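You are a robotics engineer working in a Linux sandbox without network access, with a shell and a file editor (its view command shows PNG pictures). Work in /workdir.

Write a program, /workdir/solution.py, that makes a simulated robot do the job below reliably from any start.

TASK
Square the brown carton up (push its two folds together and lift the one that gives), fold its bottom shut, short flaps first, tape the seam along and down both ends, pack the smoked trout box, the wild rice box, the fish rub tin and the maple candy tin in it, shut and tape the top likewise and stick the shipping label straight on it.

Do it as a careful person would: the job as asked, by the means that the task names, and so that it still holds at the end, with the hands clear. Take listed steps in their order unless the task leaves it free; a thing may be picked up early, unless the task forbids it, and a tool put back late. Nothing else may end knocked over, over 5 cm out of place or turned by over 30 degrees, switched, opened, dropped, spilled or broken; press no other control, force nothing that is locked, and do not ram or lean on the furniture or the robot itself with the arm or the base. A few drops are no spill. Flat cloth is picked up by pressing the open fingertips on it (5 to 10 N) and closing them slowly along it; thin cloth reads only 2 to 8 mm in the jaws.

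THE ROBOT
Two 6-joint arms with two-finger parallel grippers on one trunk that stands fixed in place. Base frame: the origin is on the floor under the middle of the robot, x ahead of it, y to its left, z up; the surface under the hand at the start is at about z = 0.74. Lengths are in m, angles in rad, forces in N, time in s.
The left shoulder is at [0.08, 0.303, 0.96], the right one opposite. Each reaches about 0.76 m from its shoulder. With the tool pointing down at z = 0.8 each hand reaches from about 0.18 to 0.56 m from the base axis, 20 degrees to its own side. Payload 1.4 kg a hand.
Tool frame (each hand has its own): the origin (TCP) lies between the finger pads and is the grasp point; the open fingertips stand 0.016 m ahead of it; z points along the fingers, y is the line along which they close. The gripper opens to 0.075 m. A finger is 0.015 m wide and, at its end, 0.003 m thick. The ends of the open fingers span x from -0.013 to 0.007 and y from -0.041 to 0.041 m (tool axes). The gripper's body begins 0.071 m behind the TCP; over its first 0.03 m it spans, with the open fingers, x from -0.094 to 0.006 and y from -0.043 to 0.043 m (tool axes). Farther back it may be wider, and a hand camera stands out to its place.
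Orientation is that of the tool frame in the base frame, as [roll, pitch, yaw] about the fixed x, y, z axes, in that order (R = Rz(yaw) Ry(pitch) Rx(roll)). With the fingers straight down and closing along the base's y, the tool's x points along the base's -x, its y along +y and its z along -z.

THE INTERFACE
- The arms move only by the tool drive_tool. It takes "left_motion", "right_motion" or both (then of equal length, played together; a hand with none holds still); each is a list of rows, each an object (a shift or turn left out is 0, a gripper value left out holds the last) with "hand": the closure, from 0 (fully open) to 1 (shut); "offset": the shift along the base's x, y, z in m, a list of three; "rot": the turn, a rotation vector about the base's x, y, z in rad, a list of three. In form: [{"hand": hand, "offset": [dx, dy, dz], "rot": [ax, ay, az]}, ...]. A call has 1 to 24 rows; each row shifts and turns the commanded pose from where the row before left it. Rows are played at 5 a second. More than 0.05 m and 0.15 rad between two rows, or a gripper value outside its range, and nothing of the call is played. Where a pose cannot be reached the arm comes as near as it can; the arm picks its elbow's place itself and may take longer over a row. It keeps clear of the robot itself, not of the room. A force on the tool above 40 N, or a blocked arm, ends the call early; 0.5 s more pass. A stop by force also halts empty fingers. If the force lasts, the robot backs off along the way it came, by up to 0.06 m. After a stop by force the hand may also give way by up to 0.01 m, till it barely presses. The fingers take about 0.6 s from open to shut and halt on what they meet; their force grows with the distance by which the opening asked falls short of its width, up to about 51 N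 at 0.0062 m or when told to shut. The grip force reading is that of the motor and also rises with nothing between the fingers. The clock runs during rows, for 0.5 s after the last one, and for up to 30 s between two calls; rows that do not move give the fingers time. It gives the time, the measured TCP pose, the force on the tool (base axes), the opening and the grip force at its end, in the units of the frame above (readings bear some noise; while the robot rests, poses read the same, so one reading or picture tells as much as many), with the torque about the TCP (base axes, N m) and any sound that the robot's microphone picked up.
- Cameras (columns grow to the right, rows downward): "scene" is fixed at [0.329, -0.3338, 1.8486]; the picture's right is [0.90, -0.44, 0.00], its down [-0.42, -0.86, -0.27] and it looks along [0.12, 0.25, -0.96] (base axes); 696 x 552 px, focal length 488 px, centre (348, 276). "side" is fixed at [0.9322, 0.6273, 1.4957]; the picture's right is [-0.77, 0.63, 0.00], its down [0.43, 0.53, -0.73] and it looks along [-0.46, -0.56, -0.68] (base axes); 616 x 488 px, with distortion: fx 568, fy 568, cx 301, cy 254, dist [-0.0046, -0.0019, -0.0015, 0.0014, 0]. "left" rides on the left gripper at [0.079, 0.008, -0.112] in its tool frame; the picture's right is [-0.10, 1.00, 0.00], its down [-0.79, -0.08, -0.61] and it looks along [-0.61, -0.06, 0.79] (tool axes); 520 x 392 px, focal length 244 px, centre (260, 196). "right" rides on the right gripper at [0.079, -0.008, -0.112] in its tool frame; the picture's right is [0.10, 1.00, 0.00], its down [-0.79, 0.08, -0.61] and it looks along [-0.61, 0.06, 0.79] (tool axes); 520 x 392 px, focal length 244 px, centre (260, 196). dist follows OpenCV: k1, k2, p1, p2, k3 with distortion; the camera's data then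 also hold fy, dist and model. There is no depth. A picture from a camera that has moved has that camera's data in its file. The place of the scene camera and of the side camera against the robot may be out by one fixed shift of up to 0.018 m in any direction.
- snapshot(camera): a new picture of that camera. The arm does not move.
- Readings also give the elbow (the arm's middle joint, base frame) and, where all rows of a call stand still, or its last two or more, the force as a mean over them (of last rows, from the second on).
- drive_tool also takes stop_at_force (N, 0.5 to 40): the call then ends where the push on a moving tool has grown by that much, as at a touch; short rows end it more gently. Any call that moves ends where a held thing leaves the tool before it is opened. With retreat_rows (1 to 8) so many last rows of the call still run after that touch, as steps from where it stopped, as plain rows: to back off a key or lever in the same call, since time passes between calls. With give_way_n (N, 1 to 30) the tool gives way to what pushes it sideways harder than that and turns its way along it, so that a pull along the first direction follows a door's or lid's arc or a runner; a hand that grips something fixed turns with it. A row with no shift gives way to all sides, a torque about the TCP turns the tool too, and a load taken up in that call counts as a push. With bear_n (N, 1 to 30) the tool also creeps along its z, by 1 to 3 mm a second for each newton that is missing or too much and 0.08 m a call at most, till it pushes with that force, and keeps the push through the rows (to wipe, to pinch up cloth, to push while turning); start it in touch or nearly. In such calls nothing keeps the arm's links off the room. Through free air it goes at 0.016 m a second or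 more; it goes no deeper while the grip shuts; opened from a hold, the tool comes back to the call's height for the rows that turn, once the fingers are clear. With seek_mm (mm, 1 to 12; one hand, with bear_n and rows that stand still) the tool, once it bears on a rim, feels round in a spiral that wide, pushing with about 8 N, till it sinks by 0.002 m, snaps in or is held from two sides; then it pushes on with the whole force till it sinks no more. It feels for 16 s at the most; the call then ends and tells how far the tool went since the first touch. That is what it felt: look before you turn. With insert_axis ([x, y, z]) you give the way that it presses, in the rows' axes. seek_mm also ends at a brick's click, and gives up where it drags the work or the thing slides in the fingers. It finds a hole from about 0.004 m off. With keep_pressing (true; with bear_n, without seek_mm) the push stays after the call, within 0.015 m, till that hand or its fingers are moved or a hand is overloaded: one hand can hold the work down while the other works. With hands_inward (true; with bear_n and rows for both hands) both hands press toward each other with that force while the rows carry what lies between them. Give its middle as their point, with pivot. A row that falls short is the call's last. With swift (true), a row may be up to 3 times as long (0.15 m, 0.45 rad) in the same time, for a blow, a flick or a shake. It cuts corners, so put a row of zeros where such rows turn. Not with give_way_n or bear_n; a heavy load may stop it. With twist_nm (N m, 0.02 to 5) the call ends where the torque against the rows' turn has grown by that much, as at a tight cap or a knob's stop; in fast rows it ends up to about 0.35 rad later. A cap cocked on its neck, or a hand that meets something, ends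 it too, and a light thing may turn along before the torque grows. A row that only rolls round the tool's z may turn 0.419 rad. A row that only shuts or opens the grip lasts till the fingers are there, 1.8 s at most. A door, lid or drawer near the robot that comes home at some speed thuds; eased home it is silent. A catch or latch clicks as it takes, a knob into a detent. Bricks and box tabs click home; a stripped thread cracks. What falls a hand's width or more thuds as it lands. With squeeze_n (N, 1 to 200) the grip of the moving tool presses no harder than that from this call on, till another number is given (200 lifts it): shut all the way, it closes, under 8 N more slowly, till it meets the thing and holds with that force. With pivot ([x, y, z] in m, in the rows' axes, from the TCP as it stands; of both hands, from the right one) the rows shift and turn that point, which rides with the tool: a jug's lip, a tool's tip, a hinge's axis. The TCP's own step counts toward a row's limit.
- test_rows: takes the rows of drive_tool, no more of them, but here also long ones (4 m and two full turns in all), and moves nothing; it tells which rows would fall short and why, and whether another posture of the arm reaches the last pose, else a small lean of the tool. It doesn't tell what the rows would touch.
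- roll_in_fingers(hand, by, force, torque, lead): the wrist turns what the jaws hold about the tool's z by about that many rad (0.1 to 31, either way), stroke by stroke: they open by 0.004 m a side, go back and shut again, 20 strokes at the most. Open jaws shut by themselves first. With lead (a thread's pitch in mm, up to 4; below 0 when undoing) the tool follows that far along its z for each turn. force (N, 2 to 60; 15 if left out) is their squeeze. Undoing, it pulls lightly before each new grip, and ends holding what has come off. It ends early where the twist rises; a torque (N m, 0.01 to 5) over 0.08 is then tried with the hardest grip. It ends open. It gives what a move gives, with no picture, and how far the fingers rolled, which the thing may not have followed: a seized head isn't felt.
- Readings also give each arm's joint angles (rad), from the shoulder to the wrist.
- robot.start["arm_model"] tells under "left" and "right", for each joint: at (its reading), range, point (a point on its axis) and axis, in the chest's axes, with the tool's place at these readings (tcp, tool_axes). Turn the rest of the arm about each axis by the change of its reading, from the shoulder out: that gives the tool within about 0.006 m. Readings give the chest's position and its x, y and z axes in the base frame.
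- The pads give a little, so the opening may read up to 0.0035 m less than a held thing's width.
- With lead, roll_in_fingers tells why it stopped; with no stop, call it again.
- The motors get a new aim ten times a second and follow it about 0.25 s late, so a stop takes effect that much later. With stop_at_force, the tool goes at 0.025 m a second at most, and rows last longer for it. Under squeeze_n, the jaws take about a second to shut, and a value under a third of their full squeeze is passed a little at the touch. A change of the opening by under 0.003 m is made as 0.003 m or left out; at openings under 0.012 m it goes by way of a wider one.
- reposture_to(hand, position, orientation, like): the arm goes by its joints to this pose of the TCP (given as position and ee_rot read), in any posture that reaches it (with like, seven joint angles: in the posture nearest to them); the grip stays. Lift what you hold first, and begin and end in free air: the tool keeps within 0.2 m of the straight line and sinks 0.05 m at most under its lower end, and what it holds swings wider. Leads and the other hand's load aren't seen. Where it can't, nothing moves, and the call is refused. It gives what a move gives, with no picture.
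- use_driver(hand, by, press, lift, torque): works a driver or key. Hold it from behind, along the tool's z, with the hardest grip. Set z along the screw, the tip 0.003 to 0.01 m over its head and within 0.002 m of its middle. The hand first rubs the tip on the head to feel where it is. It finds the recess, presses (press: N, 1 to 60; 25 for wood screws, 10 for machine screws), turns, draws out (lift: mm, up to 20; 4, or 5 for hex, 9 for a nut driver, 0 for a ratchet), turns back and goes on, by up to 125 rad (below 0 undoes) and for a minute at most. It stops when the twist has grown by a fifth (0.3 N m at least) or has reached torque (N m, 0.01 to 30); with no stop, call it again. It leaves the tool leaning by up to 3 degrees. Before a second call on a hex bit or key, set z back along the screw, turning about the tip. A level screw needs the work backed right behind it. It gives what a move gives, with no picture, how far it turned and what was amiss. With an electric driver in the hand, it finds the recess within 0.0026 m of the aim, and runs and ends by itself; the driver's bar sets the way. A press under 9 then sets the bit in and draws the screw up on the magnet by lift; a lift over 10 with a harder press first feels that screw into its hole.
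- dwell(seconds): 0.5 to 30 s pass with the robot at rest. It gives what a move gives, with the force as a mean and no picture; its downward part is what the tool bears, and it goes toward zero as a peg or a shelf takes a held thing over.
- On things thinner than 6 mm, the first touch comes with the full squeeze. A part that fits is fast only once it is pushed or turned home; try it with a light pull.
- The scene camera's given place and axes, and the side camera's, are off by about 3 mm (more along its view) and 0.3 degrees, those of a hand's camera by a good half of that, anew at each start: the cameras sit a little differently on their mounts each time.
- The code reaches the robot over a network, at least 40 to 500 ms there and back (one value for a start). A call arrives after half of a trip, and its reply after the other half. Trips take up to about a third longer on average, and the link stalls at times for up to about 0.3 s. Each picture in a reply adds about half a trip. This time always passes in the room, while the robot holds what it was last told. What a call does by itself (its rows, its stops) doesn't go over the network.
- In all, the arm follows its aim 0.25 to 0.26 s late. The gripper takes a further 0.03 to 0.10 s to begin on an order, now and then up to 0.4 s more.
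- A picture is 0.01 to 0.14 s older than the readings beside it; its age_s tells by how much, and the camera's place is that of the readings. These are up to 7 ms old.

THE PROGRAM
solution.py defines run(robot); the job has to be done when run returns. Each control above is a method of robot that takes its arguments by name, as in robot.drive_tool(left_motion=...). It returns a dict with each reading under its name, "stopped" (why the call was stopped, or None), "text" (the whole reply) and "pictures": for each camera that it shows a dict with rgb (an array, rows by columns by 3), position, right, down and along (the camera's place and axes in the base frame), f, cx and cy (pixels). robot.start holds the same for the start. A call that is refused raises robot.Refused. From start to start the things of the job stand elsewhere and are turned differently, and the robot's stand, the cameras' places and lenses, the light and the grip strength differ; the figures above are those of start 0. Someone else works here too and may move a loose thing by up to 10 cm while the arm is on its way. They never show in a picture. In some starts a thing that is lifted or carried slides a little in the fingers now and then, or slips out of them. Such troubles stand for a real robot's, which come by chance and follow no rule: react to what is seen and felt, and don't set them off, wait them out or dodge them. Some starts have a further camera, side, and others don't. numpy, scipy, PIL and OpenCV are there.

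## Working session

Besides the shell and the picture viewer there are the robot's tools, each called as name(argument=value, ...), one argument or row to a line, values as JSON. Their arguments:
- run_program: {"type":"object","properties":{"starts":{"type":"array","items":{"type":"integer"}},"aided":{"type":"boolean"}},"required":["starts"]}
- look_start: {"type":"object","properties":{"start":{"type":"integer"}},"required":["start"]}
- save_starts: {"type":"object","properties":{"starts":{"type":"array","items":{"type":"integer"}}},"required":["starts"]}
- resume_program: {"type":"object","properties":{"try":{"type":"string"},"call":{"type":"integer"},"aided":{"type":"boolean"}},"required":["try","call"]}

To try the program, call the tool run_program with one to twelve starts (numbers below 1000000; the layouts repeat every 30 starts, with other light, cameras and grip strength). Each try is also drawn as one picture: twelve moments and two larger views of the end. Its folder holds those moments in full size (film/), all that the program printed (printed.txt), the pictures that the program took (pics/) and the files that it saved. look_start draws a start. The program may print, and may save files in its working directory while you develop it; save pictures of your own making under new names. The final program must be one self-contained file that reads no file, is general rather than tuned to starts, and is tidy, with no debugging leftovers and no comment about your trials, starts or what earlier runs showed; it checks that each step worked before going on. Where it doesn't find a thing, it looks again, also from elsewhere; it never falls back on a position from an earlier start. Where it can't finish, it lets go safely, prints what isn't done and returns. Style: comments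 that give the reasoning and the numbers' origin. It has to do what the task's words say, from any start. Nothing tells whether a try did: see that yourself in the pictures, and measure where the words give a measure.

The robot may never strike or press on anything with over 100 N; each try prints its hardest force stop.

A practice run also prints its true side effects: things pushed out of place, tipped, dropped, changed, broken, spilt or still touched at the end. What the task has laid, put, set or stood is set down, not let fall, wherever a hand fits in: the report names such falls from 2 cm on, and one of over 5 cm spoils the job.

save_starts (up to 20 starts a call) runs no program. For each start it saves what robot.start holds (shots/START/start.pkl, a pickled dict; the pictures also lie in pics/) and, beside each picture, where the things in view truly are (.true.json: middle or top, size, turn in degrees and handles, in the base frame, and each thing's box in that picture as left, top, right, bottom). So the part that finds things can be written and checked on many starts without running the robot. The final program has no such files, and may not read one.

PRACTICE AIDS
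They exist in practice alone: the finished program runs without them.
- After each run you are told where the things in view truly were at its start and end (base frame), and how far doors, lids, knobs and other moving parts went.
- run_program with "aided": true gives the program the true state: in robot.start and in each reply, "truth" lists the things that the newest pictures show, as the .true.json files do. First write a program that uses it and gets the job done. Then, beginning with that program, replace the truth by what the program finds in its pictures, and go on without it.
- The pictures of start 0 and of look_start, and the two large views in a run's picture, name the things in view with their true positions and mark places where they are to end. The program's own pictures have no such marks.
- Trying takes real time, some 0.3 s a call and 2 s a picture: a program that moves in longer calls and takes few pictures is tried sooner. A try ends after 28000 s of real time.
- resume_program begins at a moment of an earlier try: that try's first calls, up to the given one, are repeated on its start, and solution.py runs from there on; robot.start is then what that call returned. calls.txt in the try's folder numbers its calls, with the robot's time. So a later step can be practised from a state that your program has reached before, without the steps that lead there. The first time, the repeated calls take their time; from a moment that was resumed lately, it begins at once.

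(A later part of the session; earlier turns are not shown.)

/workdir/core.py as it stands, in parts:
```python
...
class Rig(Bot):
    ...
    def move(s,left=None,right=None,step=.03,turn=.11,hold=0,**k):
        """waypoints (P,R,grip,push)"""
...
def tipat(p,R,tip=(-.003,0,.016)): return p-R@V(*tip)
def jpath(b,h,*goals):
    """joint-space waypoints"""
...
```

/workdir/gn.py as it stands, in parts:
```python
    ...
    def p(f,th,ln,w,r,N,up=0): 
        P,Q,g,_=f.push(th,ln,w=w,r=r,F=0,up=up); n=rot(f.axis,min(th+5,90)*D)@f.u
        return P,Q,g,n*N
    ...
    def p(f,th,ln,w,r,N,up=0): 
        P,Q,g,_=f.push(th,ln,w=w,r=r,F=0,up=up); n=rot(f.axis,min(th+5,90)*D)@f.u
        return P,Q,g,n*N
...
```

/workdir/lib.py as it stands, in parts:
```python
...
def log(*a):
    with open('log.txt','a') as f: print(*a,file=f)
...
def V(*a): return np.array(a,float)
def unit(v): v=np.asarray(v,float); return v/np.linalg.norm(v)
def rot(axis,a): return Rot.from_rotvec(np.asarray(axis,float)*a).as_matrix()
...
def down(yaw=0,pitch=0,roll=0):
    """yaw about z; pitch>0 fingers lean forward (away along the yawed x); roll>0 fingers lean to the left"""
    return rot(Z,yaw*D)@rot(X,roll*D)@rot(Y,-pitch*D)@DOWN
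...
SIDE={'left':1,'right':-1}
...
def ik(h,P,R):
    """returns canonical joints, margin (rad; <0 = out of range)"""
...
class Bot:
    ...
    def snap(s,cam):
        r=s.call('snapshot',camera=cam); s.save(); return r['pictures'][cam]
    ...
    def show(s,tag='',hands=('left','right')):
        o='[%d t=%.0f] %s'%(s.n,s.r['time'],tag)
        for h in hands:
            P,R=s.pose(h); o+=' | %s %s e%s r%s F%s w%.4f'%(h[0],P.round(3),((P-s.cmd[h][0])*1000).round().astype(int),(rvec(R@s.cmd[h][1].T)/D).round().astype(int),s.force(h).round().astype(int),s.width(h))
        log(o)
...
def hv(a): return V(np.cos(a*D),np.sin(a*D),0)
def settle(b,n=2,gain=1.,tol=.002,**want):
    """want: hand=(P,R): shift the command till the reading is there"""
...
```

```bash
cd /workdir; cat st.py fl.py gn.py
```

```text
from core import *
TZ=.74
O=np.zeros(3)
TIP=V(.002,0,.016)
def park(b):
    b.move(left=[(V(.30,.36,.97),down(10,10),None,O)],right=[(V(.30,-.36,.97),down(-10,10),None,O)],step=.045,turn=.14)
def look(b):
    b.snap('scene'); b.snap('side')
def cpose(b):
    c=b.truth['brown carton']; return V(*c['centre'][:2],TZ),c['yaw']+90
def square(b,o,h):
    H=rot(Z,h*D); a=H@Y
    RL=H@down(10,8,-32); RR=H@down(-10,8,25); fl=-Z*2
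    for w in (.015,.010,.020):
        g=1-w/.075; tip=V(.002,w/2+.003,.016); z0=(w+.006)*np.sin(25*D)
        def L(d,z,F): return (tipat(o+a*(.113+d)+Z*z,RL,TIP),RL,1,F)
        def Rr(phi,r,F,dz=0): return (tipat(o-a*(.11+r*np.cos(phi*D))+Z*(z0+r*np.sin(phi*D)+dz),RR,tip),RR,g,F)
        b.move(left=[L(.012,.06,O),L(.012,.02,O)],right=[Rr(0,.173,O,.06),Rr(0,.173,O,.02)]); b.settle('left','right')
        b.move(left=[L(.012,0,fl),L(0,0,fl),L(0,0,fl-a*6)],right=[Rr(0,.173,fl),Rr(0,.161,fl),Rr(0,.161,a*6+fl)],step=.008); b.show('push')
        for phi,r,N in ((6,.161,8),(7,.161,13),(7,.161,20),(15,.161,9),(35,.161,7)):
            b.move(left=[L(0,0,fl-a*N)],right=[Rr(phi,r,a*N+Z*(.6+.06*N))],step=.01); b.show(phi); b.carton()
        if b.truth['left wall']['now']>15: break
        b.move(left=[L(0,0,fl-a*3),L(0,0,fl),L(.012,.02,O)],right=[Rr(0,.161,a*3),Rr(0,.161,O),Rr(0,.173,O,.02)],step=.015)
        o,h=cpose(b)
    else: raise Exception('not opened')
    for phi,r,N in ((60,.155,5),(80,.15,3.5),(100,.148,3)):
        b.move(left=[L(0,0,fl-a*N)],right=[Rr(phi,r,a*N+Z*.5)],step=.012); b.show(phi); b.carton()
    b.move(right=[Rr(106,.150,a*3-Z*3)],step=.01)
    b.move(left=[L(.012,0,O),L(.06,.06,O),L(.14,.18,O)]); b.show(); b.carton()
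    for phi in (120,133):
        b.move(right=[Rr(phi,.155,a*2.5-Z*4)],step=.012); b.show(phi); b.carton()
    b.move(right=[Rr(phi,.155,a*2.5-Z*4)],hold=3)
    b.move(right=[Rr(120,.158,a*1.5-Z*2),Rr(105,.16,a*1-Z),Rr(90,.16,O),Rr(75,.162,O),Rr(60,.2,O),Rr(60,.24,O)],step=.015); b.show(); b.carton()
def pinchR(h,e,a,flip):
    return rot(Z,h*D)@rot(Y,e*D)@frame(hv(a),y=flip*Z)
def standpath(o,h,goal,hg,a,flip,yo=-.03):
    """list of (P,R)"""
    def at(E,hh,rho,e,back=0):
        H=rot(Z,hh*D); R=pinchR(hh,e,a,flip)
        return (E+H@(rot(Y,rho*D)@V(-.181,yo,.162)+rot(Y,e*D)@V(-.055,0,0))-back*R[:,2],R)
    E0=o+hv(h)*.131; E1=goal-hv(hg)*.08-yo*hv(hg+90)*.5
    pre=[at(E0,h,0,28,.06),at(E0,h,0,28)]
    path=[at(E0+(E1-E0)*f+Z*z,h+(hg-h)*f,rho,e) for f,rho,e,z in ((.1,12,40,0),(.25,25,52,0),(.45,40,66,0),(.7,55,78,.002),(1,68,85,.008),(1,68,85,0),(1,76,85,-.001),(1,84,86,-.001),(1,90,87,-.001))]
    post=[at(E1,hg,90,87,.06)]
    return pre,path,post
def tube(b):
    t=b.truth; c=t['brown carton']
    log('   tube',c['centre'],c['yaw'],c['tilt'],'walls',t['left wall']['now'],'ax',t['left wall']['axis'],' B',[t.get(w+' bottom flap',{}).get('now') for w in ('left','right','front','back')],' T',[t.get(w+' top flap',{}).get('now') for w in ('left','right','front','back')])
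def standup(b,o,h,goal,hg):
    pre,path,post=standpath(o,h,goal,hg,45,-1)
    P,R=pre[0]
    b.move(right=[(b.h['right'].P+Z*.06,None,0),(P+V(0,-.03,.09),R,0),pre[0]]); b.settle('right')
    b.move(right=[pre[1]],step=.015); b.show('at flap'); tube(b); b.snap('side')
    b.move(right=[(None,None,1)]); b.show('pinch'); tube(b)
    for i,p in enumerate(path):
        b.move(right=[p],step=.02,turn=.08); b.show(i,['right']); tube(b)
        if i in (2,4): b.snap('side')
    b.move(right=[(None,None,.5)]); b.move(right=post); tube(b)
def tubepose(b):
    t=b.truth; l,r=V(*t['left wall']['centre']),V(*t['right wall']['centre']); c=(l+r)/2; d=l-r
    return V(c[0],c[1],c[2]+.0505),np.arctan2(d[1],d[0])/D-90
def shortflaps(b,c,h,e=.03):
    H=rot(Z,h*D)
    def at(hand,th,r,F=0,gap=0):
        s=SIDE[hand]; R=H@down(-90*s,np.interp(th,(0,15,70),(65,65,30))); u=-s*H@Y
        n=u*np.cos(th*D)-Z*np.sin(th*D); d=u*np.sin(th*D)+Z*np.cos(th*D)
        return (tipat(c-Z*.004-u*(.11+e*.1)-s*e*H@X+d*r-n*(.004+gap),R,V(-.005,0,.016)),R,1,n*F)
    def two(*ks,**k): b.move(**{hd:[at(hd,*a) for a in ks] for hd in SIDE},**k)
    two((0,.06,0,.06),(0,.06,0,.015),step=.04,turn=.14); b.settle('left','right'); b.show('out'); tube(b)
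    for th in (3,8,14,20,30,45,70,90,110,125,135):
        two((th,.06,min(th,60)*D*.25/.06),step=.012); b.show(th); tube(b)
        if th in(20,70,135): b.snap('side')
        if abs(b.truth['left wall']['now']-90)>22: return
    b.call('dwell',seconds=3); tube(b)
    two((110,.06,1),(90,.06),(60,.06),(30,.09),step=.015); tube(b)
    b.call('dwell',seconds=5); tube(b)
def shape(b):
    """centre of the upper rim, heading of the long axis - 90, heading of the short walls"""
    c,h=tubepose(b); t=b.truth
    d=V(*t['back wall']['centre'])-V(*t['brown carton']['centre'])
    return c,h,np.arctan2(d[1],d[0])/D
from st import *
class Flap:
    def __init__(s,c,h,name,hand,t=0,pitch=20):
        """name: left/right (short), near/far (long); t: shift along the hinge towards the hand's own side"""
        s.hand=hand; s.h=h; sd=SIDE[hand]
        s.u=hv(h+{'left':-90,'right':90,'near':0,'far':180}[name]); short=name in SIDE
        s.m=c-s.u*(.11 if short else .0805)+(-Z*.003 if short else hv(h+90)*sd*t)
        s.R=down(h if short else h-90*sd,pitch); s.axis=np.cross(Z,s.u); s.M=.33 if short else .45
    def pinch(s,g,up=0,th=0,r=.063):
        Q=rot(s.axis,th*D); return (s.m+Q@Z*r+Z*up,Q@s.R,g,O)
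    def push(s,th,lean,w=.055,r=.058,F=None,up=0):
        Q=rot(s.axis,th*D); R=rot(s.axis,-lean*D)@s.R; n=Q@s.u
        tip=V(0,-np.sign(R[:,1]@s.u)*w/2,.016)
        if F is None: F=min(th,39)/39*s.M/r
        return (tipat(s.m+Q@Z*r-n*.003+Z*up,R,tip),R,1-w/.075,n*F)
def slean(th): return np.interp(th,(0,20,50,100,125),(5,10,20,20,10))
def clamp(f,z,w,out,F=0):
    """outer pad `out` outside the hinge, tips z above it"""
    R=down(f.h,10)
    return (tipat(f.m+f.u*(w/2-out)+Z*z-hv(f.h)*.018,R,V(0,0,.016)),R,1-w/.075,-Z*F)
def foldshort(b,f,dbg=False):
    hd=f.hand
    b.move(**{hd:[f.push(0,5,r=.062)]})
    path=((15,10,.062,1.5),(30,14,.062,2.5),(45,18,.062,3),(60,20,.062,3),(75,20,.062,3),(90,20,.06,3),(105,18,.058,3.5),(120,12,.056,4))
    b.move(**{hd:[f.push(t,ln,r=r,F=F) for t,ln,r,F in path]},step=.012,hold=8); tube(b)
    b.move(**{hd:[f.push(t,ln,r=.056,F=0) for t,ln in ((100,15),(80,15))]+[f.push(70,10,F=0,up=.03),clamp(f,.045,.075,.014)]},step=.02); b.settle(hd); tube(b)
    b.move(**{hd:[clamp(f,-.0415,.075,.014,3)]},step=.015); b.show('deep',[hd]); tube(b)
    b.move(**{hd:[clamp(f,-.0415,w,o,2) for w,o in ((.06,.011),(.045,.008),(.033,.005),(.0235,.003))]},step=.005); b.show('sq',[hd]); tube(b)
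def unclamp(b,f):
    b.move(**{f.hand:[clamp(f,-.04,.045,.008),clamp(f,-.035,.07,.014),clamp(f,.02,.07,.014),clamp(f,.10,.07,.014)]},step=.02)
def recal(b,f):
    """hinge from the pinch reading"""
    P,R=b.pose(f.hand); f.m=f.m+f.u*((P-f.m)@f.u)
from fl import *
GS=.05
def gunpose(b):
    g=b.truth['blue tape gun']; return V(*g['handles'][0]),g['yaw']
def grab(b,H,yaw,flip,up=.09):
    P=H+hv(yaw)*GS; R=down(yaw+180*flip)
    mid=[(P+Z*up,down(20),.2,O)] if flip else []
    b.move(right=mid+[(P+Z*up,R,.2,O)],step=.045,turn=.14); b.settle('right')
    b.move(right=[(P,R,.2)]); b.move(right=[(None,None,1)])
    b.h['right'].carry=(4.2,V(.07 if flip else -.07,0,0))
def drop(b,H,yaw,flip,up=.09,lift=.03):
    P=H+hv(yaw)*GS; R=down(yaw+180*flip)
    b.move(right=[(P+Z*lift,R)],step=.02,turn=.1); b.settle('right'); b.move(right=[(P,R)],step=.012)
    b.h['right'].carry=(0,O); b.move(right=[(P,R)]); b.move(right=[(None,None,.2)]); b.move(right=[(P+Z*up,R)])
def gtool(p,m,al,F=O):
    G=gunR(m,al); return p+G@(V(GS,0,0)-ROLLER),G@down(180),None,F
def roller(b):
    P,R=b.pose('right'); G=R@down(180).T; return P+G@(ROLLER-V(GS,0,0)),G
def gshow(b,c,h,tag=''):
    p,G=roller(b); d=rot(Z,-h*D)@(p-c); m=hv(h+90)
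    log('[%d t=%.0f] %s roller(mm, across/along/up)'%(b.n,b.r['time'],tag),(d*1000).round().astype(int),'al %.0f'%(np.arctan2(-G[2,0],-G[:,0]@m)/D),'F',b.force('right').round().astype(int),'w %.4f'%b.width('right'),'L',b.pose('left')[0].round(3))
def longflaps(b,c,h):
    u=hv(h); m=hv(h+90)
    F=Flap(c,h,'far','right',0,50); N=Flap(c,h,'near','left',.05,50)
    def p(f,th,ln,w,r,N,up=0): 
        P,Q,g,_=f.push(th,ln,w=w,r=r,F=0,up=up); n=rot(f.axis,min(th+5,90)*D)@f.u
        return P,Q,g,n*N
    def far(*a):
        P,Q,g,N_=p(F,*a); s=-m*.3*(N_@u)
        b.move(right=[(P,Q,g,N_+s)],left=[(None,None,None,-Z*4-(N_*V(1,1,0)+s)*.8)],step=.012); b.show(a[0]); tube(b)
    b.move(right=[F.push(-12,-30,F=0,up=.05)],step=.04); b.settle('right'); b.move(right=[F.push(-8,-30,F=0)]); b.show('far'); tube(b)
    for th,f in ((8,4),(15,7),(35,8),(60,8),(90,10)): far(th,np.interp(th,(0,30,80),(-30,-22,0)),.05,.065,f)
    b.move(right=[p(F,90,0,.05,.065,10)],hold=10)
    b.move(right=[p(F,70,0,.05,.065,4),p(F,50,0,.05,.065,0),p(F,50,-5,.05,.06,0,.025)],step=.015)
    nearflap(b,c,h)
def nearflap(b,c,h):
    u=hv(h); m=hv(h+90); N=Flap(c,h,'near','left',.04,45)
    def p(f,th,ln,w,r,N,up=0): 
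        P,Q,g,_=f.push(th,ln,w=w,r=r,F=0,up=up); n=rot(f.axis,min(th+5,90)*D)@f.u
        return P,Q,g,n*N
    R=rot(m,-22*D)@down(h+90,45)
    def hook(x,z,F=O): return (tipat(c+u*x-m*.02+Z*z,R,V(0,0,.016)),R,1,F)
    b.move(right=[hook(.07,.06),hook(.115,.01),hook(.115,-.015),hook(.10,-.015)],step=.02); b.show('hook'); tube(b)
    b.move(left=[p(N,-6,5,.06,.062,0)],step=.015); b.show('up'); tube(b)
    for th,ln,f in ((8,8,4),(15,10,7),(25,14,9),(40,22,10),(55,25,10),(70,25,10),(88,25,10)):
        P,Q,g,N_=p(N,th,ln,.06,.062,f); s=-m*.3*(N_@u); H=(N_@u)*.85+.5
        b.move(left=[(P,Q,g,N_+s)],right=[hook(.10,-.015,-u*H-s*.3-Z*.7*H)],step=.012); b.show(th); tube(b)
        if th==40: b.snap('side')
    b.move(left=[(None,None,None,None)],hold=10)
    R2=down(h-90,40)
    def press(z,F,w=.055): return (tipat(c+m*.065+Z*z,R2,V(.002,0,.016)),R2,1-w/.075,-Z*F)
    b.move(left=[p(N,70,25,.06,.062,4),p(N,50,20,.06,.062,0),p(N,50,20,.06,.062,0,.03),press(.075,0)],right=[hook(.10,-.015),hook(.10,-.015),hook(.115,0),hook(.09,.06)],step=.015); tube(b)
    b.move(right=[(V(.40,-.33,1.0),down(0,15),0)]); b.settle('left')
    for z,F in ((.04,0),(.025,8),(.012,14),(.003,18)): b.move(left=[press(z,F)],step=.01); b.show(z); tube(b)
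def stagegun(b):
    H,yaw=gunpose(b); log(H,yaw)
    P=H+hv(yaw)*.02; R=down(yaw,10)
    b.move(right=[(P+Z*.1,R,.3),(P+Z*.06,R,.3)]); b.settle('right'); b.move(right=[(P,R,.3)]); b.move(right=[(None,None,1)])
    b.h['right'].carry=(4.2,V(-.09,0,0))
    b.move(right=[(P+V(0,-.015,.03),None),(P+V(-.03,-.02,.11),None)],step=.015)
    H,yaw=V(.24,-.23,.769),-74; P=H+hv(yaw)*.02; R=down(yaw,10)
    b.move(right=[(P+Z*.12,R),(P+Z*.03,R)],step=.025); b.settle('right'); b.move(right=[(P,R)],step=.012)
    b.h['right'].carry=(0,O); b.move(right=[(P,R)]); b.move(right=[(None,None,.3)]); b.move(right=[(P+Z*.17,R)]); b.snap('scene')
def takegun(b,c,h):
    H,yaw=gunpose(b); P=H+hv(yaw)*GS; R=down(yaw+180); m=hv(h+90)
    b.move(right=[(P+Z*.17+Y*-.04,down(20)),(P+Z*.17,R),(P+Z*.06,R)],step=.04,turn=.14); b.settle('right'); b.move(right=[(P,R,.3)]); b.move(right=[(None,None,1)])
    b.h['right'].carry=(4.2,V(.06,0,0)); b.h['right'].at=V(.176,.04,0)
    b.move(right=[(P+Z*.16,None)],step=.02)
    b.move(right=[gtool(c-m*.32-Z*.02-X*.04,m,60),gtool(c-m*.15-Z*.055,m,115)],step=.03,turn=.1); b.settle('right'); gshow(b,c,h,'pre')
def tape(b,c,h):
    m=hv(h+90); u=hv(h)
    def k(s,z,al,Fm=0,Fz=0): return gtool(c+m*s+Z*z+u*.008,m,al,m*Fm+Z*Fz)
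    def go(*a,**kw):
        b.move(right=[k(*a)],step=.012,turn=.07,**kw); gshow(b,c,h,a[:2]); tube(b)
    go(-.14,-.055,93); go(-.118,-.055,93); go(-.116,-.055,93,7); go(-.116,-.025,93,7,1); go(-.116,.0,90,6.5,1)
    go(-.116,.01,86,1,1); go(-.11,.028,80); go(-.085,.024,75); b.snap('side'); go(-.085,.012,75,1,-7); b.snap('side'); go(-.06,.012,75,.5,-7); go(-.03,.012,75,.5,-7); b.snap('scene')
    P=b.h['left'].P
    b.move(left=[(None,None,None,O),(P+m*.02+Z*.015,None),(P+m*.14+Z*.05,None),(V(.44,.42,1.10),down(-10,45),1)]); tube(b)
    go(.04,.012,58,.5,-7); go(.105,.012,35,.5,-6.5); go(.125,.014,25,.5,0); go(.14,.005,3); go(.14,-.015,3)
    R=down(-10,35,-22)
    def hold(z,F=O,s=.02): return (tipat(c+m*s+Z*z,R,V(0,0,.016)),R,1,F)
    b.move(left=[(c+m*.22+Z*.21,down(-10,45,-10)),hold(.14,s=.04),hold(.03)],step=.035); b.settle('left'); b.move(left=[hold(0),hold(0,-Z*14)],step=.012); b.show('hold'); b.snap('side')
    go(.122,-.015,3); go(.12,-.015,3,-7,0,left=[hold(0,-Z*14+m*1.5)]); go(.12,-.055,3,-7,-1); b.show(); b.snap('side')
    go(.122,-.055,3,0,0,left=[hold(0,-Z*14)])
    b.move(left=[hold(0),hold(.14,s=.04),(c+m*.22+Z*.21,down(-10,45,-10)),(V(.44,.42,1.10),down(-10,45))],step=.035)
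    go(.124,-.055,20); go(.128,-.06,35); go(.14,-.06,45); go(.17,-.06,45); b.snap('side'); b.snap('scene')
def putgun(b,c,h):
    H,yaw=V(.24,-.23,.769),-72; P=H+hv(yaw)*GS; R=down(yaw+180); m=hv(h+90)
    b.move(right=[gtool(c+m*.17+Z*.06,m,65),gtool(c+Z*.05,m,75),gtool(c-m*.22+Z*.04,m,75),gtool(c-m*.32-Z*.02-X*.04,m,60),(P+Z*.16,R),(P+Z*.03,R)],step=.035,turn=.1)
    b.settle('right'); b.move(right=[(P,R)],step=.012)
    b.h['right'].carry=(0,O); b.h['right'].at=V(0,0,.012); b.move(right=[(P,R)]); b.move(right=[(None,None,.3)]); b.move(right=[(P+Z*.17,R),(P+Z*.17-Y*.05,down(60,10))],turn=.14)
def flip(b,c,h,goal,hg):
    def both(c,h,ph,t,F,gap=0,w=.05):
        n=hv(h+90)*np.cos(t*D)+Z*np.sin(t*D); L=rot(n,ph*D)@frame(-n,x=-Z)
        z=hv(h+82)*np.cos(20*D)-Z*np.sin(20*D); R=rot(z,80*D)@frame(z,x=-Z)
        return {'left':(tipat(c+n*(.1135+gap),L),L,1-w/.075,-n*F),'right':(tipat(c-n*(.1135+gap),R,V(.002,0,.016)),R,1,n*F)}
    def go(*ks,**k):
        ws=[both(*a) for a in ks]; b.move(**{hd:[w[hd] for w in ws] for hd in SIDE},**k); b.show(); tube(b)
    p=V(c[0],c[1],.865); top=V(.42,c[1]+.02,.905)
    w=both(p+Z*.09,h,-90,3,0,.05); b.move(**{hd:jpath(b,hd,w[hd]) for hd in SIDE},step=.045,turn=.14)
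    go((p,h,-90,3,0,.025),step=.035,turn=.13); b.settle('left','right'); b.snap('side')
    go((p,h,-90,3,0),(p,h,-90,3,8),step=.01)
    go((top,h,-90,3,8),step=.015); b.snap('side')
    g=V(goal[0],goal[1],.905)
    for f in (.25,.5,.75,1):
        go((top+(g-top)*f,h+(hg-h)*f,-90+180*f,3,8),turn=.1)
        if f in(.5,1): b.snap('side')
    go((g-Z*.09,hg,90,3,8),step=.015); go((g-Z*.108,hg,90,3,8),step=.008)
    go((g-Z*.108,hg,90,3,0),(g-Z*.1,hg,90,3,0,.03),step=.012); b.snap('side')
```

```bash
cd /workdir; cat solution.py; cat runs/074_start0/log.txt | tail -30; cat l ll py; cat runs/057_start0/solution.py; cat runs/073_start0/solution.py
```

```text
import sys; sys.path.insert(0,'/workdir')
from gn import *
def run(robot):
  try:
    b=Rig(robot,'/workdir/runs/073_start0/state_167.pkl')
    c=V(.441,-.128,.924); h=-2
    putgun(b,c,h); flip(b,c,h,V(.41,-.04),2)
  except Exception:
    import traceback; log(traceback.format_exc()[-300:])
   jpath zmin 0.964
   jpath zmin 0.943
  !! ik right -0.1193221306279777
[177 t=339]  | l [0.45  0.029 0.874] e[0 3 1] r[0 0 0] F[-2  1  2] w0.0496 | r [ 0.438 -0.286  0.859] e[ 2 -5 -5] r[-1 -1  0] F[ 0 -2  1] w0.0000
   tube [0.359, -0.126, 0.871] -92.0 90 walls 89.9 ax [0.0, 0.0, 1.0]  B [90.0, 90.7, 90.3, 90.1]  T [0.0, -0.0, 0.4, 1.1]
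[181 t=344]  | l [ 0.447 -0.002  0.873] e[-2 -3  1] r[ 0 -1  0] F[2 8 0] w0.0499 | r [ 0.437 -0.254  0.864] e[ 1  2 -1] r[1 0 0] F[ 2 -9 -2] w0.0000
   tube [0.36, -0.126, 0.872] -92.0 90 walls 89.9 ax [0.0, 0.0, 1.0]  B [90.0, 90.7, 90.3, 90.1]  T [0.0, -0.0, 0.4, 1.1]
[182 t=345]  | l [0.422 0.018 0.902] e[ -5  -4 -10] r[ 1  2 -1] F[ 2  4 -3] w0.0496 | r [ 0.418 -0.235  0.902] e[ 2  2 -3] r[0 0 0] F[-1 -5 -2] w0.0000
   tube [0.335, -0.107, 0.896] -92.0 92 walls 89.9 ax [0.04, -0.06, 1.0]  B [90.0, 90.7, 90.3, 90.1]  T [0.0, -0.0, 0.4, 1.1]
[184 t=348]  | l [0.42  0.035 0.909] e[-1 -3 -1] r[0 0 0] F[ 1  5 -1] w0.0496 | r [ 0.416 -0.217  0.902] e[ 1  2 -3] r[0 0 0] F[ 2 -8 -2] w0.0000
   tube [0.353, -0.094, 0.952] -90.0 131 walls 89.9 ax [0.66, -0.04, 0.75]  B [90.0, 90.6, 90.3, 90.1]  T [0.0, -0.0, 0.4, 1.1]
[185 t=351]  | l [0.411 0.053 0.905] e[-4 -3 -3] r[0 1 0] F[-3  7  2] w0.0496 | r [ 0.417 -0.201  0.903] e[ 2  2 -1] r[0 0 0] F[ 3 -8 -2] w0.0000
   tube [0.394, -0.083, 0.97] -90.0 173 walls 89.9 ax [1.0, 0.0, 0.05]  B [90.0, 90.0, 90.3, 90.1]  T [0.0, -0.0, 0.4, 1.1]
[187 t=354]  | l [0.409 0.069 0.905] e[ 0 -3 -4] r[0 1 0] F[ 0  7 -2] w0.0496 | r [ 0.416 -0.183  0.903] e[ 1  2 -2] r[0 0 0] F[-1 -6 -1] w0.0000
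   tube [0.447, -0.062, 0.96] -90.0 138 walls 89.9 ax [0.74, 0.06, -0.67]  B [90.0, 90.0, 90.3, 90.1]  T [0.0, -0.0, 0.1, 1.1]
[188 t=356]  | l [0.402 0.085 0.909] e[ 0 -4 -3] r[0 0 0] F[0 6 1] w0.0496 | r [ 0.416 -0.167  0.904] e[2 2 0] r[0 0 0] F[ 4 -8 -2] w0.0000
   tube [0.474, -0.038, 0.917] -87.0 94 walls 89.9 ax [0.06, 0.06, -1.0]  B [90.0, 90.0, 90.3, 90.0]  T [0.0, -0.0, 0.1, 1.1]
[190 t=359]  | l [0.402 0.086 0.82 ] e[ 0 -3 -2] r[0 1 0] F[-3  7  3] w0.0496 | r [ 0.416 -0.165  0.817] e[2 3 2] r[ 1 -1  0] F[ 1 -7  1] w0.0000
   tube [0.474, -0.037, 0.828] -87.0 93 walls 89.9 ax [0.05, 0.06, -1.0]  B [90.0, 90.0, 90.2, 90.0]  T [0.0, -0.0, 0.1, 1.1]
[191 t=360]  | l [0.402 0.086 0.802] e[-1 -3 -2] r[0 1 0] F[-2  7  2] w0.0496 | r [ 0.418 -0.165  0.8  ] e[4 3 3] r[ 1 -1  0] F[-3 -4  1] w0.0000
   tube [0.474, -0.036, 0.81] -87.0 93 walls 89.9 ax [0.05, 0.06, -1.0]  B [90.0, 90.0, 90.2, 90.0]  T [0.0, -0.0, 0.1, 1.1]
[192 t=363]  | l [0.399 0.119 0.81 ] e[-3  0 -3] r[0 0 0] F[ 2 -1 -3] w0.0496 | r [ 0.418 -0.198  0.803] e[ 2  1 -1] r[ 0 -1  0] F[-3  2 -1] w0.0000
   tube [0.476, -0.035, 0.792] -86.0 90 walls 89.9 ax [0.0, 0.0, -1.0]  B [89.9, 90.0, 90.2, 90.0]  T [-0.0, 0.0, 0.1, 1.1]
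#!/bin/bash
./last ${1:-240} | sed 's/ax \[[^]]*\]//; s/  T \[.*//' | awk '/^   tube/{printf " ##%s", substr($0,8); next}{printf "\n%s",$0}END{print ""}'
#!/bin/bash
./l 240 | sed 's/F\[[^]]*\] //g; s/r\[[^]]*\] //g; s/w0.0[0-9]*//g; s/ 90 walls//'
#!/bin/bash
PYTHONPATH=/workdir:$PYTHONPATH python3 "$@"
import sys; sys.path.insert(0,'/workdir')
from gn import *
def run(robot):
  try:
    b=Rig(robot,'/workdir/runs/056_start0/state_064.pkl')
    c,h,_=shape(b); m=hv(h+90); u=hv(h)
    f=Flap(c,h,'right','right')
    b.move(right=[clamp(f,.07,.075,.014),clamp(f,.045,.075,.014)]); b.settle('right')
    b.move(right=[clamp(f,-.0415,.075,.014,3)],step=.015); b.show('deep'); tube(b)
    b.move(right=[clamp(f,-.0415,w,o,2) for w,o in ((.06,.011),(.045,.008),(.033,.005),(.0235,.003))],step=.005,hold=20); b.show('sq'); tube(b)
    unclamp(b,f); tube(b)
    c,h,_=shape(b); m=hv(h+90); u=hv(h); log(c,h)
    R=down(h-90,55); w=.035
    def hold(z,out,F): return (tipat(c+u*(-.084-out+w/2)+m*.068+Z*z,R,V(.002,0,.016)),R,1-w/.075,F)
    F=Flap(c,h,'far','right',.06,25)
    b.move(left=[(None,None,1-w/.075)]); b.move(left=[hold(.045,.008,O),hold(.02,.006,O),hold(-.006,.004,-Z*4),hold(-.006,0,-Z*4)],step=.012); b.show('hold'); tube(b)
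    b.move(right=[F.push(-12,-30,F=0,up=.05)],step=.04); b.settle('right'); b.move(right=[F.push(-8,-30,F=0)]); b.show('far'); tube(b); b.snap('side')
    for th,f in ((8,4),(15,8),(25,10),(35,10),(50,10),(70,10),(90,10)):
        P,Q,g,N_=F.push(th,np.interp(th,(0,30,80),(-30,-22,0)),r=.065,F=f,w=.05)
        b.move(right=[(P,Q,g,N_)],left=[(None,None,None,-Z*4-N_*V(1,1,0)*np.interp(th,(22,60),(.9,.6)))],step=.012); b.show(th); tube(b)
        if th>=35 and b.truth['back bottom flap']['now']<20: return
    b.snap('side')
  except Exception:
    import traceback; log(traceback.format_exc()[-300:])
import sys; sys.path.insert(0,'/workdir')
from gn import *
def run(robot):
  try:
    b=Rig(robot,'/workdir/runs/072_start0/state_160.pkl')
    c=V(.441,-.121,.924); h=-1.5; m=hv(h+90); u=hv(h)
    def k(s,z,al,Fm=0,Fz=0): return gtool(c+m*s+Z*z+u*.008,m,al,m*Fm+Z*Fz)
    def go(*a,**kw):
        b.move(right=[k(*a)],step=.012,turn=.07,**kw); gshow(b,c,h,a[:2]); tube(b)
    R=down(-10,28,-22)
    def hold(z,F=O,s=.01): return (tipat(c+m*s+Z*z,R,V(0,0,.016)),R,1,F)
    for i,sa in enumerate((.16,.18,.195,.21,.225,.24,.26,.28)):
        go(sa,-.06,55)
        if i in (2,7): b.snap('side')
  except Exception:
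    import traceback; log(traceback.format_exc()[-300:])
```

```bash
cd /workdir; cat cap.py dry.py crop.py cam.py; python3 -c "
import pickle
s=pickle.load(open('runs/074_start0/state_192.pkl','rb'))
for k,t in s['truth'].items(): print(k,{a:v for a,v in t.items() if a not in('box','name')})
print(s['r'])
"; ls runs/074_start0/pics
```

```text
from lib import *
def links(h,P,R):
    a,m=ik(h,P,R); P,R,S,E,F,W=fk(h,a,True)
    Ra=rot(Z,a[0])@rot(Y,a[1]+a[2]); E2=E+Ra@V(.06,0,.06)
    t=lambda *v:P+R@V(*v)
    return m,[(V(S[0],S[1],.88),S),(S,E),(E,E2),(E2,F),(F,W),(W,t(-.044,0,-.08)),(t(-.07,0,-.085),t(-.02,0,-.085)),(t(-.03,0,-.06),t(-.005,0,-.02))],t(.09,0,-.115)
T=np.linspace(0,1,7)[:,None]
def pts(L): return np.concatenate([a+(b-a)*T for a,b in L])
def gap(A,B):
    d=np.linalg.norm(A[:,None]-B[None],axis=2); i,j=np.unravel_index(d.argmin(),d.shape); return d[i,j],i//7,j//7
# dry run of solution.py from a state file: ideal robot, static truth; prints ik warnings and the least gap between the arms
import sys,os,pickle,re,numpy as np
sys.path.insert(0,'/workdir')
from cap import *
src=open('/workdir/solution.py').read(); st=pickle.load(open(re.search(r"'(/workdir/runs/[^']*pkl)'",src).group(1),'rb'))
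class Fake:
    def __init__(s):
        s.p=dict(st['cmd']); s.r=dict(st['r'],text='',stopped=None,pictures={'side':0,'scene':0,'left':0,'right':0}); s.start=s.r; s.n=st['n']
    def drive_tool(s,**k):
        s.n+=1; n=len(next(v for a,v in k.items() if a.endswith('motion'))); g=9
        for i in range(n):
            for h in SIDE:
                if h+'_motion' in k:
                    r=k[h+'_motion'][i]; s.p[h]=(s.p[h][0]+r['offset'],rot(r['rot'],1)@s.p[h][1])
            g=min(g,gap(*[pts(links(h,*s.p[h])[1]) for h in SIDE])[0])
        if g<.115: log('  !! gap',s.n,round(g,3))
        s.r=dict(s.r,time=s.r['time']+n*.2+.7)
        for h in SIDE: s.r[h+'_position']=s.p[h][0]; s.r[h+'_ee_rot']=Rot.from_matrix(s.p[h][1]).as_euler('xyz')
        return s.r
    def snapshot(s,**k): s.n+=1; return s.r
    dwell=snapshot
os.makedirs('/tmp/dry',exist_ok=True); os.chdir('/tmp/dry'); open('log.txt','w')
import core; core.Rig.settle=lambda *a,**k:None
g={}; exec(src,g); g['run'](Fake())
L=open('log.txt').read().split('\n')
for i,l in enumerate(L):
    if '!!' in l or 'Error' in l or 'line ' in l: print(l[:60],'<-',next((x[:30] for x in L[i:] if x.startswith('[')),''))
print('dry done')
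import sys,cv2,numpy as np,glob,os
# usage: crop.py run cols scale x0 y0 x1 y1 [pattern ...]
run=sys.argv[1]
run=sorted(glob.glob('/workdir/runs/*'))[-1] if run=='last' else glob.glob('/workdir/runs/%s*'%run)[0]
cols=int(sys.argv[2]); sc=float(sys.argv[3]); x0,y0,x1,y1=map(int,sys.argv[4:8]); pats=sys.argv[8:] or ['*']
fs=[]
for p in pats: fs+=[f for f in sorted(glob.glob(run+'/'+(p if '/' in p else 'pics/'+p)+'.png')) if not os.path.basename(f).startswith('000')]
ims=[]
for f in fs:
    im=cv2.resize(cv2.imread(f)[y0:y1,x0:x1],None,fx=sc,fy=sc,interpolation=cv2.INTER_CUBIC if sc>1 else cv2.INTER_AREA); cv2.putText(im,os.path.basename(f)[:-4],(3,14),0,.5,(0,255,255),1); ims.append(im)
H=max(i.shape[0] for i in ims);W=max(i.shape[1] for i in ims)
o=np.zeros((H*((len(ims)+cols-1)//cols),W*cols,3),np.uint8)
for k,i in enumerate(ims): o[k//cols*H:k//cols*H+i.shape[0],k%cols*W:k%cols*W+i.shape[1]]=i
cv2.imwrite('/workdir/v/m.png',o); print(run,len(ims),o.shape)
import numpy as np, cv2, json
def loadpic(path):
    c=json.load(open(path.replace('.png','.json')))
    c={k:(np.array(v) if isinstance(v,list) else v) for k,v in c.items()}
    c['rgb']=cv2.imread(path)[:,:,::-1].copy()
    return c
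def project(c,P):
    P=np.asarray(P,float)
    d=P-c['position']
    z=d@c['along']; x=d@c['right']/z; y=d@c['down']/z
    if 'dist' in c:
        k1,k2,p1,p2,k3=c['dist']; r2=x*x+y*y; k=1+k1*r2+k2*r2*r2+k3*r2**3
        x,y=x*k+2*p1*x*y+p2*(r2+2*x*x), y*k+p1*(r2+2*y*y)+2*p2*x*y
    return np.stack([c['cx']+c['f']*x,c['cy']+c.get('fy',c['f'])*y],-1)
def ortho(c,z,x0=0.1,x1=0.9,y0=-0.7,y1=0.7,res=0.002):
    xs=np.arange(x1,x0,-res); ys=np.arange(y1,y0,-res)
    X,Y=np.meshgrid(xs,ys,indexing='ij')
    uv=project(c,np.stack([X,Y,np.full_like(X,z)],-1)).astype(np.float32)
    return cv2.remap(c['rgb'],uv[...,0]-.5,uv[...,1]-.5,cv2.INTER_CUBIC)
brown carton {'centre': [0.476, -0.035, 0.792], 'size': [0.22, 0.101, 0.004], 'yaw': -86.0, 'tilt': 90, 'foot_top_z': [0.742, 0.843]}
smoked trout box {'centre': [0.32, 0.256, 0.754], 'size': [0.12, 0.052, 0.028], 'yaw': 103.0, 'tilt': 0, 'foot_top_z': [0.74, 0.768]}
inside {'top': [0.394, -0.04, 0.748], 'size': [0.208, 0.148], 'yaw': -86.0}
wild rice box {'centre': [0.38, 0.427, 0.758], 'size': [0.1, 0.05, 0.036], 'yaw': 137.0, 'tilt': 0, 'foot_top_z': [0.74, 0.776]}
fish rub tin {'centre': [0.491, 0.428, 0.759], 'size': [0.053, 0.053, 0.039], 'yaw': 173.0, 'tilt': 0, 'foot_top_z': [0.74, 0.779]}
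maple candy tin {'centre': [0.535, 0.306, 0.759], 'size': [0.053, 0.053, 0.039], 'yaw': -6.0, 'tilt': 0, 'foot_top_z': [0.74, 0.779]}
shipping label {'centre': [0.385, -0.496, 0.815], 'size': [0.076, 0.114, 0.0], 'yaw': -65.0, 'tilt': 0, 'foot_top_z': [0.814, 0.816]}
back bottom flap {'centre': [0.353, -0.043, 0.742], 'handles': [[0.388, -0.076, 0.742]], 'moves': 'turns', 'axis': [0.06, -1.0, 0.0], 'pivot': [0.313, -0.046, 0.742], 'now': 90.0, 'shut_open': [90.0, 0.0]}
back wall {'centre': [0.311, -0.045, 0.801], 'moves': 'turns', 'axis': [0.05, 0.06, -1.0], 'pivot': [0.319, -0.154, 0.795], 'now': 90.1, 'shut_open': [90.0, 0.0]}
front bottom flap {'centre': [0.435, -0.038, 0.742], 'handles': [[0.401, -0.004, 0.742]], 'moves': 'turns', 'axis': [-0.06, 1.0, 0.0], 'pivot': [0.476, -0.035, 0.742], 'now': 90.2, 'shut_open': [90.0, 0.0]}
left bottom flap {'centre': [0.39, 0.031, 0.746], 'handles': [[0.366, -0.003, 0.746]], 'moves': 'turns', 'axis': [-1.0, -0.07, 0.0], 'pivot': [0.387, 0.071, 0.746], 'now': 89.9, 'shut_open': [90.0, 0.0]}
left wall {'centre': [0.387, 0.071, 0.792], 'moves': 'turns', 'axis': [0.0, 0.0, -1.0], 'pivot': [0.307, 0.064, 0.792], 'now': 89.9, 'shut_open': [90.0, 0.0]}
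back top flap {'centre': [0.522, -0.131, 0.78], 'handles': [[0.522, -0.131, 0.748]], 'moves': 'turns', 'axis': [0.03, 1.0, 0.0], 'pivot': [0.523, -0.131, 0.821], 'now': 1.1, 'shut_open': [90.0, 0.0]}
front top flap {'centre': [0.47, -0.042, 0.919], 'handles': [[0.468, -0.044, 0.951]], 'moves': 'turns', 'axis': [0.05, -1.0, -0.05], 'pivot': [0.472, -0.039, 0.878], 'now': 0.1, 'shut_open': [90.0, 0.0]}
left top flap {'centre': [0.387, 0.071, 0.88], 'handles': [[0.387, 0.071, 0.912]], 'moves': 'turns', 'axis': [1.0, 0.07, 0.0], 'pivot': [0.387, 0.071, 0.839], 'now': -0.0, 'shut_open': [90.0, 0.0]}
blue tape gun {'centre': [0.289, -0.313, 0.769], 'size': [0.307, 0.125, 0.058], 'yaw': -70.0, 'tilt': 0, 'foot_top_z': [0.74, 0.798], 'handles': [[0.24, -0.231, 0.769]]}
label feeder {'centre': [0.409, -0.485, 0.777], 'size': [0.12, 0.118, 0.075], 'yaw': -65.0, 'tilt': 0, 'foot_top_z': [0.74, 0.815]}
right wall {'centre': [0.401, -0.152, 0.792], 'moves': 'turns', 'axis': [0.0, 0.0, -1.0], 'pivot': [0.481, -0.145, 0.792], 'now': 89.9, 'shut_open': [90.0, 0.0]}
right bottom flap {'centre': [0.399, -0.111, 0.746], 'handles': [[0.422, -0.077, 0.746]], 'moves': 'turns', 'axis': [1.0, 0.07, 0.0], 'pivot': [0.402, -0.152, 0.746], 'now': 90.0, 'shut_open': [90.0, 0.0]}
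right top flap {'centre': [0.402, -0.152, 0.88], 'handles': [[0.402, -0.152, 0.912]], 'moves': 'turns', 'axis': [-1.0, -0.07, 0.0], 'pivot': [0.402, -0.152, 0.839], 'now': 0.0, 'shut_open': [90.0, 0.0]}
{'time': 362.6, 'left_position': [0.3988, 0.1189, 0.8105], 'left_ee_rot': [-1.628, -0.002, -3.112], 'left_contact_force': [1.5, -1.4, -3.1], 'left_wrist_torque': [0.03, -0.04, 0.06], 'left_grip_width': 0.0496, 'left_grasp_force': 0.1, 'left_joint angles': [0.037, 0.979, 0.0, 2.065, -0.752, 0.089, 0.852], 'left_elbow': [0.299, 0.2909, 1.107], 'right_position': [0.4177, -0.1976, 0.8026], 'right_ee_rot': [1.925, 0.173, 3.103], 'right_contact_force': [-2.9, 2.2, -0.6], 'right_wrist_torque': [0.05, 0.02, -0.03], 'right_grip_width': 0.0, 'right_grasp_force': 37.2, 'right_joint angles': [-0.141, 0.892, 0.0, 1.744, 0.613, 0.351, -0.297], 'right_elbow': [0.2831, -0.332, 1.126], "left joints allow a turn about the tool's z of": [3.142, -1.222], "right joints allow a turn about the tool's z of": [2.443, -1.745]}
231_side.json
231_side.png
234_side.json
234_side.png
237_side.json
237_side.png
241_side.json
241_side.png
245_side.json
245_side.png
```

View /workdir/start0/pics/000_scene.png

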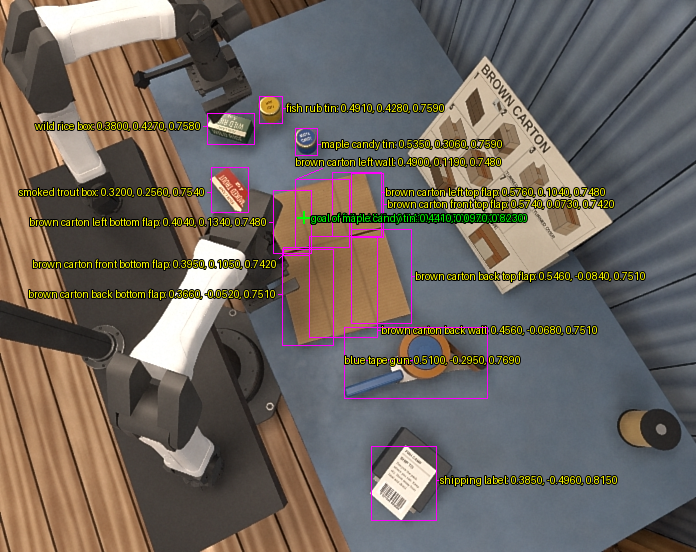

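View /workdir/runs/074_start0/pics/245_side.png

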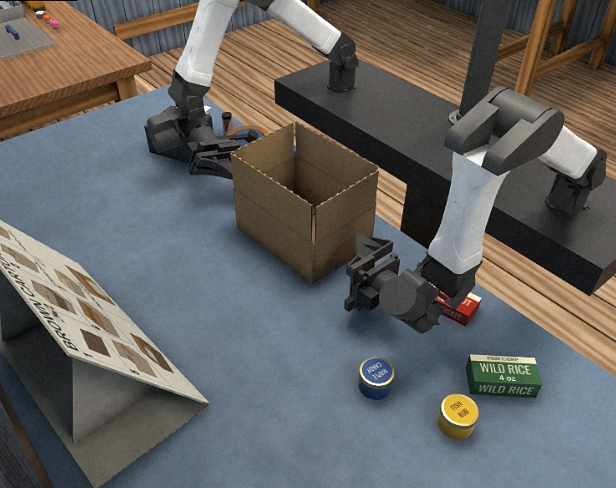

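```bash
cd /workdir; cat > pk.py <<'E'
from gn import *
GOODS=['smoked trout box','wild rice box','fish rub tin','maple candy tin']
def item(b,n):
    t=b.truth[n]; log('   ',n[:6],t['centre'],t['yaw'],t['tilt'],t['foot_top_z']); return t
def boxpose(b):
    t=b.truth['inside']; return V(*t['top']),t['yaw']+90
def pick(b,n,yaw,pitch,back,depth,w):
    t=item(b,n); top=V(*t['centre'][:2],t['foot_top_z'][1]); R=down(yaw,pitch)
    P=tipat(top-hv(yaw)*back-Z*depth,R,V(0,0,.016))
    b.move(left=[(V(P[0],P[1],max(b.h['left'].P[2],.9)),R,0),(P+Z*.04,R,0)],step=.045,turn=.14); b.settle('left')
    b.move(left=[(P,R,0)],step=.012); b.settle('left'); b.show('at',['left']); b.move(left=[(None,None,1)]); b.show('grip',['left']); item(b,n)
    b.h['left'].carry=(w,V(-back,0,.02))
    b.move(left=[(P+Z*.05,R),(V(P[0],P[1],.985),R)]); b.show('up',['left']); item(b,n)
def place(b,n,p,yaw,pitch,roll,z,g,lev):
    R=down(yaw,pitch,roll); P=V(p[0],p[1],z)
    b.move(left=[(V(P[0],P[1],.985),down(yaw,lev,roll))],step=.04,turn=.14); b.show('over',['left']); item(b,n)
    b.move(left=[(V(P[0],P[1],.92),R)],step=.02); b.settle('left'); b.show('in',['left']); item(b,n); b.snap('side')
    b.move(left=[(P+Z*.02,R)],step=.02);  b.show('low',['left']); item(b,n)
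    b.move(left=[(P,R)],step=.01); b.show('down',['left']); item(b,n); b.snap('scene'); b.snap('left')
    b.h['left'].carry=(0,O); b.move(left=[(None,None,g)]); item(b,n)
    b.move(left=[(V(P[0],P[1],.93),R),(V(P[0],P[1],.98),down(yaw,lev,roll))],step=.03); item(b,n); log('   box',boxpose(b))
E
cat > solution.py <<'E'
import sys; sys.path.insert(0,'/workdir')
from pk import *
def run(robot):
  try:
    b=Rig(robot,'/workdir/runs/074_start0/state_192.pkl')
    b.move(left=[(b.h['left'].P+V(0,.02,.16),None)],right=[(b.h['right'].P+V(0,-.02,.16),None)],step=.04)
    b.move(left=jpath(b,'left',(V(.32,.30,.97),down(0,10),0)),right=jpath(b,'right',(V(.30,-.36,.97),down(-10,10),0)),step=.045,turn=.14)
    b.snap('scene')
    c,h=boxpose(b); u=hv(h); m=hv(h+90); log(c,h)
    n=GOODS[0]; pick(b,n,-77,12,.04,.011,1); place(b,n,c-u*.042,h,0,0,.804,.13,12)
    n=GOODS[1]; pick(b,n,-43,0,.035,.015,1); place(b,n,c-u*.04,h,0,0,.816,.15,10)
    n=GOODS[2]; pick(b,n,0,0,0,.011,.8); place(b,n,c-u*.033+m*.066,h-90,0,0,.802,.15,0)
    n=GOODS[3]; pick(b,n,0,0,0,.011,.8); place(b,n,c+u*.033+m*.066,h-90,0,0,.802,.15,0)
  except Exception:
    import traceback; log(traceback.format_exc()[-300:])
E
python3 - <<'E'
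import re
s=open('/workdir/pk.py').read()
s=s.replace("R=down(yaw,pitch,roll); P=V(p[0],p[1],z)","R=down(yaw,pitch,roll); P=V(p[0],p[1],z)")
open('/workdir/pk.py','w').write(s)
s=open('/workdir/solution.py').read()
s=s.replace("c-u*.033+m*.066,h-90,0,0,","c-u*.035+m*.066,h-90,10,0,").replace("c+u*.033+m*.066,h-90,0,0,","c+u*.035+m*.066,h-90,-10,0,")
open('/workdir/solution.py','w').write(s)
E
sed -n '/^def down/,/return/p' lib.py; ./py dry.py
```

```text
def down(yaw=0,pitch=0,roll=0):
    """yaw about z; pitch>0 fingers lean forward (away along the yawed x); roll>0 fingers lean to the left"""
    return rot(Z,yaw*D)@rot(X,roll*D)@rot(Y,-pitch*D)@DOWN
  !! ik left -0.013535789094500483 <- [200 t=379] over | l [ 0.356 -
  !! ik left -0.0008668829510178888 <- [210 t=392] at | l [0.353 0.45
  !! ik left -0.08253529577731333 <- [213 t=398] over | l [ 0.369 -
  !! ik left -0.038678891339098964 <- [214 t=400] in | l [ 0.355 -0.
  !! ik left -0.04387415624322655 <- [223 t=411] at | l [0.49  0.42
  !! ik left -0.43008062635384836 <- [223 t=411] at | l [0.49  0.42
  !! ik left -0.4498129186773543 <- [225 t=415] up | l [0.544 0.44
  !! ik left -0.32735537408354487 <- [226 t=418] over | l [0.366 0.
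  !! ik left -0.036350507694570044 <- [236 t=431] at | l [0.534 0.30
  !! ik left -0.6275865828466287 <- [236 t=431] at | l [0.534 0.30
  !! ik left -0.6473188751701353 <- [238 t=434] up | l [0.564 0.30
  !! ik left -0.5740060223182666 <- [239 t=437] over | l [ 0.471 -
  !! ik left -0.3776300574394744 <- [240 t=439] in | l [ 0.466 -0.
  !! ik left -0.29824938466436746 <- [242 t=441] low | l [0.424 0.0
  !! ik left -0.38036065091008786 <- 
dry done
```

```bash
cd /workdir; python3 - <<'E'
s=open('/workdir/pk.py').read()
s=s.replace("def pick(","""def lean(h,P,R,m=.05):
    ax=np.cross(unit((P-V(.06,.3*SIDE[h],0))*V(1,1,0)),Z)
    for a in range(0,46,2):
        Q=rot(ax,a*D)@R
        if ik(h,P,Q)[1]>m: return P,Q
    return P,R
def pick(""")
s=s.replace("[(V(P[0],P[1],max(b.h['left'].P[2],.9)),R,0),","[lean('left',V(P[0],P[1],.9),R)+(0,),")
s=s.replace("(V(P[0],P[1],.985),R)]); b.show('up'","lean('left',V(P[0],P[1],.98),R)]); b.show('up'")
s=s.replace("[(V(P[0],P[1],.985),down(yaw,lev,roll))]","[lean('left',V(P[0],P[1],.98),down(yaw,lev,roll))]")
s=s.replace("(V(P[0],P[1],.98),down(yaw,lev,roll))],step=.03","lean('left',V(P[0],P[1],.98),down(yaw,lev,roll)),(V(.33,.25,.98),down(yaw,0))],step=.03")
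s=s.replace("[(V(P[0],P[1],.92),R)]","[lean('left',V(P[0],P[1],.92),R,.02)]").replace("[(V(P[0],P[1],.93),R),","[(V(P[0],P[1],.88),R),")
open('/workdir/pk.py','w').write(s)
s=open('/workdir/solution.py').read()
s=s.replace("h-90,10,0,.802","h-90,0,-10,.802").replace("h-90,-10,0,.802","h-90,0,10,.802")
s=s.replace("pick(b,n,0,0,0,.011,.8); place(b,n,c-u","pick(b,n,15,6,0,.011,.8); place(b,n,c-u").replace("pick(b,n,0,0,0,.011,.8); place(b,n,c+u","pick(b,n,0,10,0,.011,.8); place(b,n,c+u")
open('/workdir/solution.py','w').write(s)
E
./py dry.py; ./py - <<'E'
from lib import *
for r in (.25,.3,.35,.4,.43,.46,.48):
    print(r,[round(ik('left',V(.06+r,.3,z),down(0,0))[1],2) for z in (.76,.8,.85,.9,.95,.98,1.0)])
E
```

```text
dry done
0.25 [np.float64(0.8), np.float64(0.84), np.float64(0.74), np.float64(0.53), np.float64(0.34), np.float64(0.22), np.float64(0.14)]
0.3 [np.float64(1.0), np.float64(0.86), np.float64(0.68), np.float64(0.49), np.float64(0.3), np.float64(0.18), np.float64(0.1)]
0.35 [np.float64(0.87), np.float64(0.75), np.float64(0.59), np.float64(0.41), np.float64(0.22), np.float64(0.1), np.float64(0.01)]
0.4 [np.float64(0.73), np.float64(0.61), np.float64(0.46), np.float64(0.28), np.float64(0.08), np.float64(-0.07), np.float64(-0.2)]
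0.43 [np.float64(0.62), np.float64(0.51), np.float64(0.35), np.float64(0.16), np.float64(-0.09), np.float64(-0.32), np.float64(-0.39)]
0.46 [np.float64(0.44), np.float64(0.36), np.float64(0.19), np.float64(-0.25), np.float64(-0.41), np.float64(-0.52), np.float64(-0.6)]
0.48 [np.float64(0.16), np.float64(0.05), np.float64(-0.28), np.float64(-0.4), np.float64(-0.55), np.float64(-0.66), np.float64(-0.75)]
```

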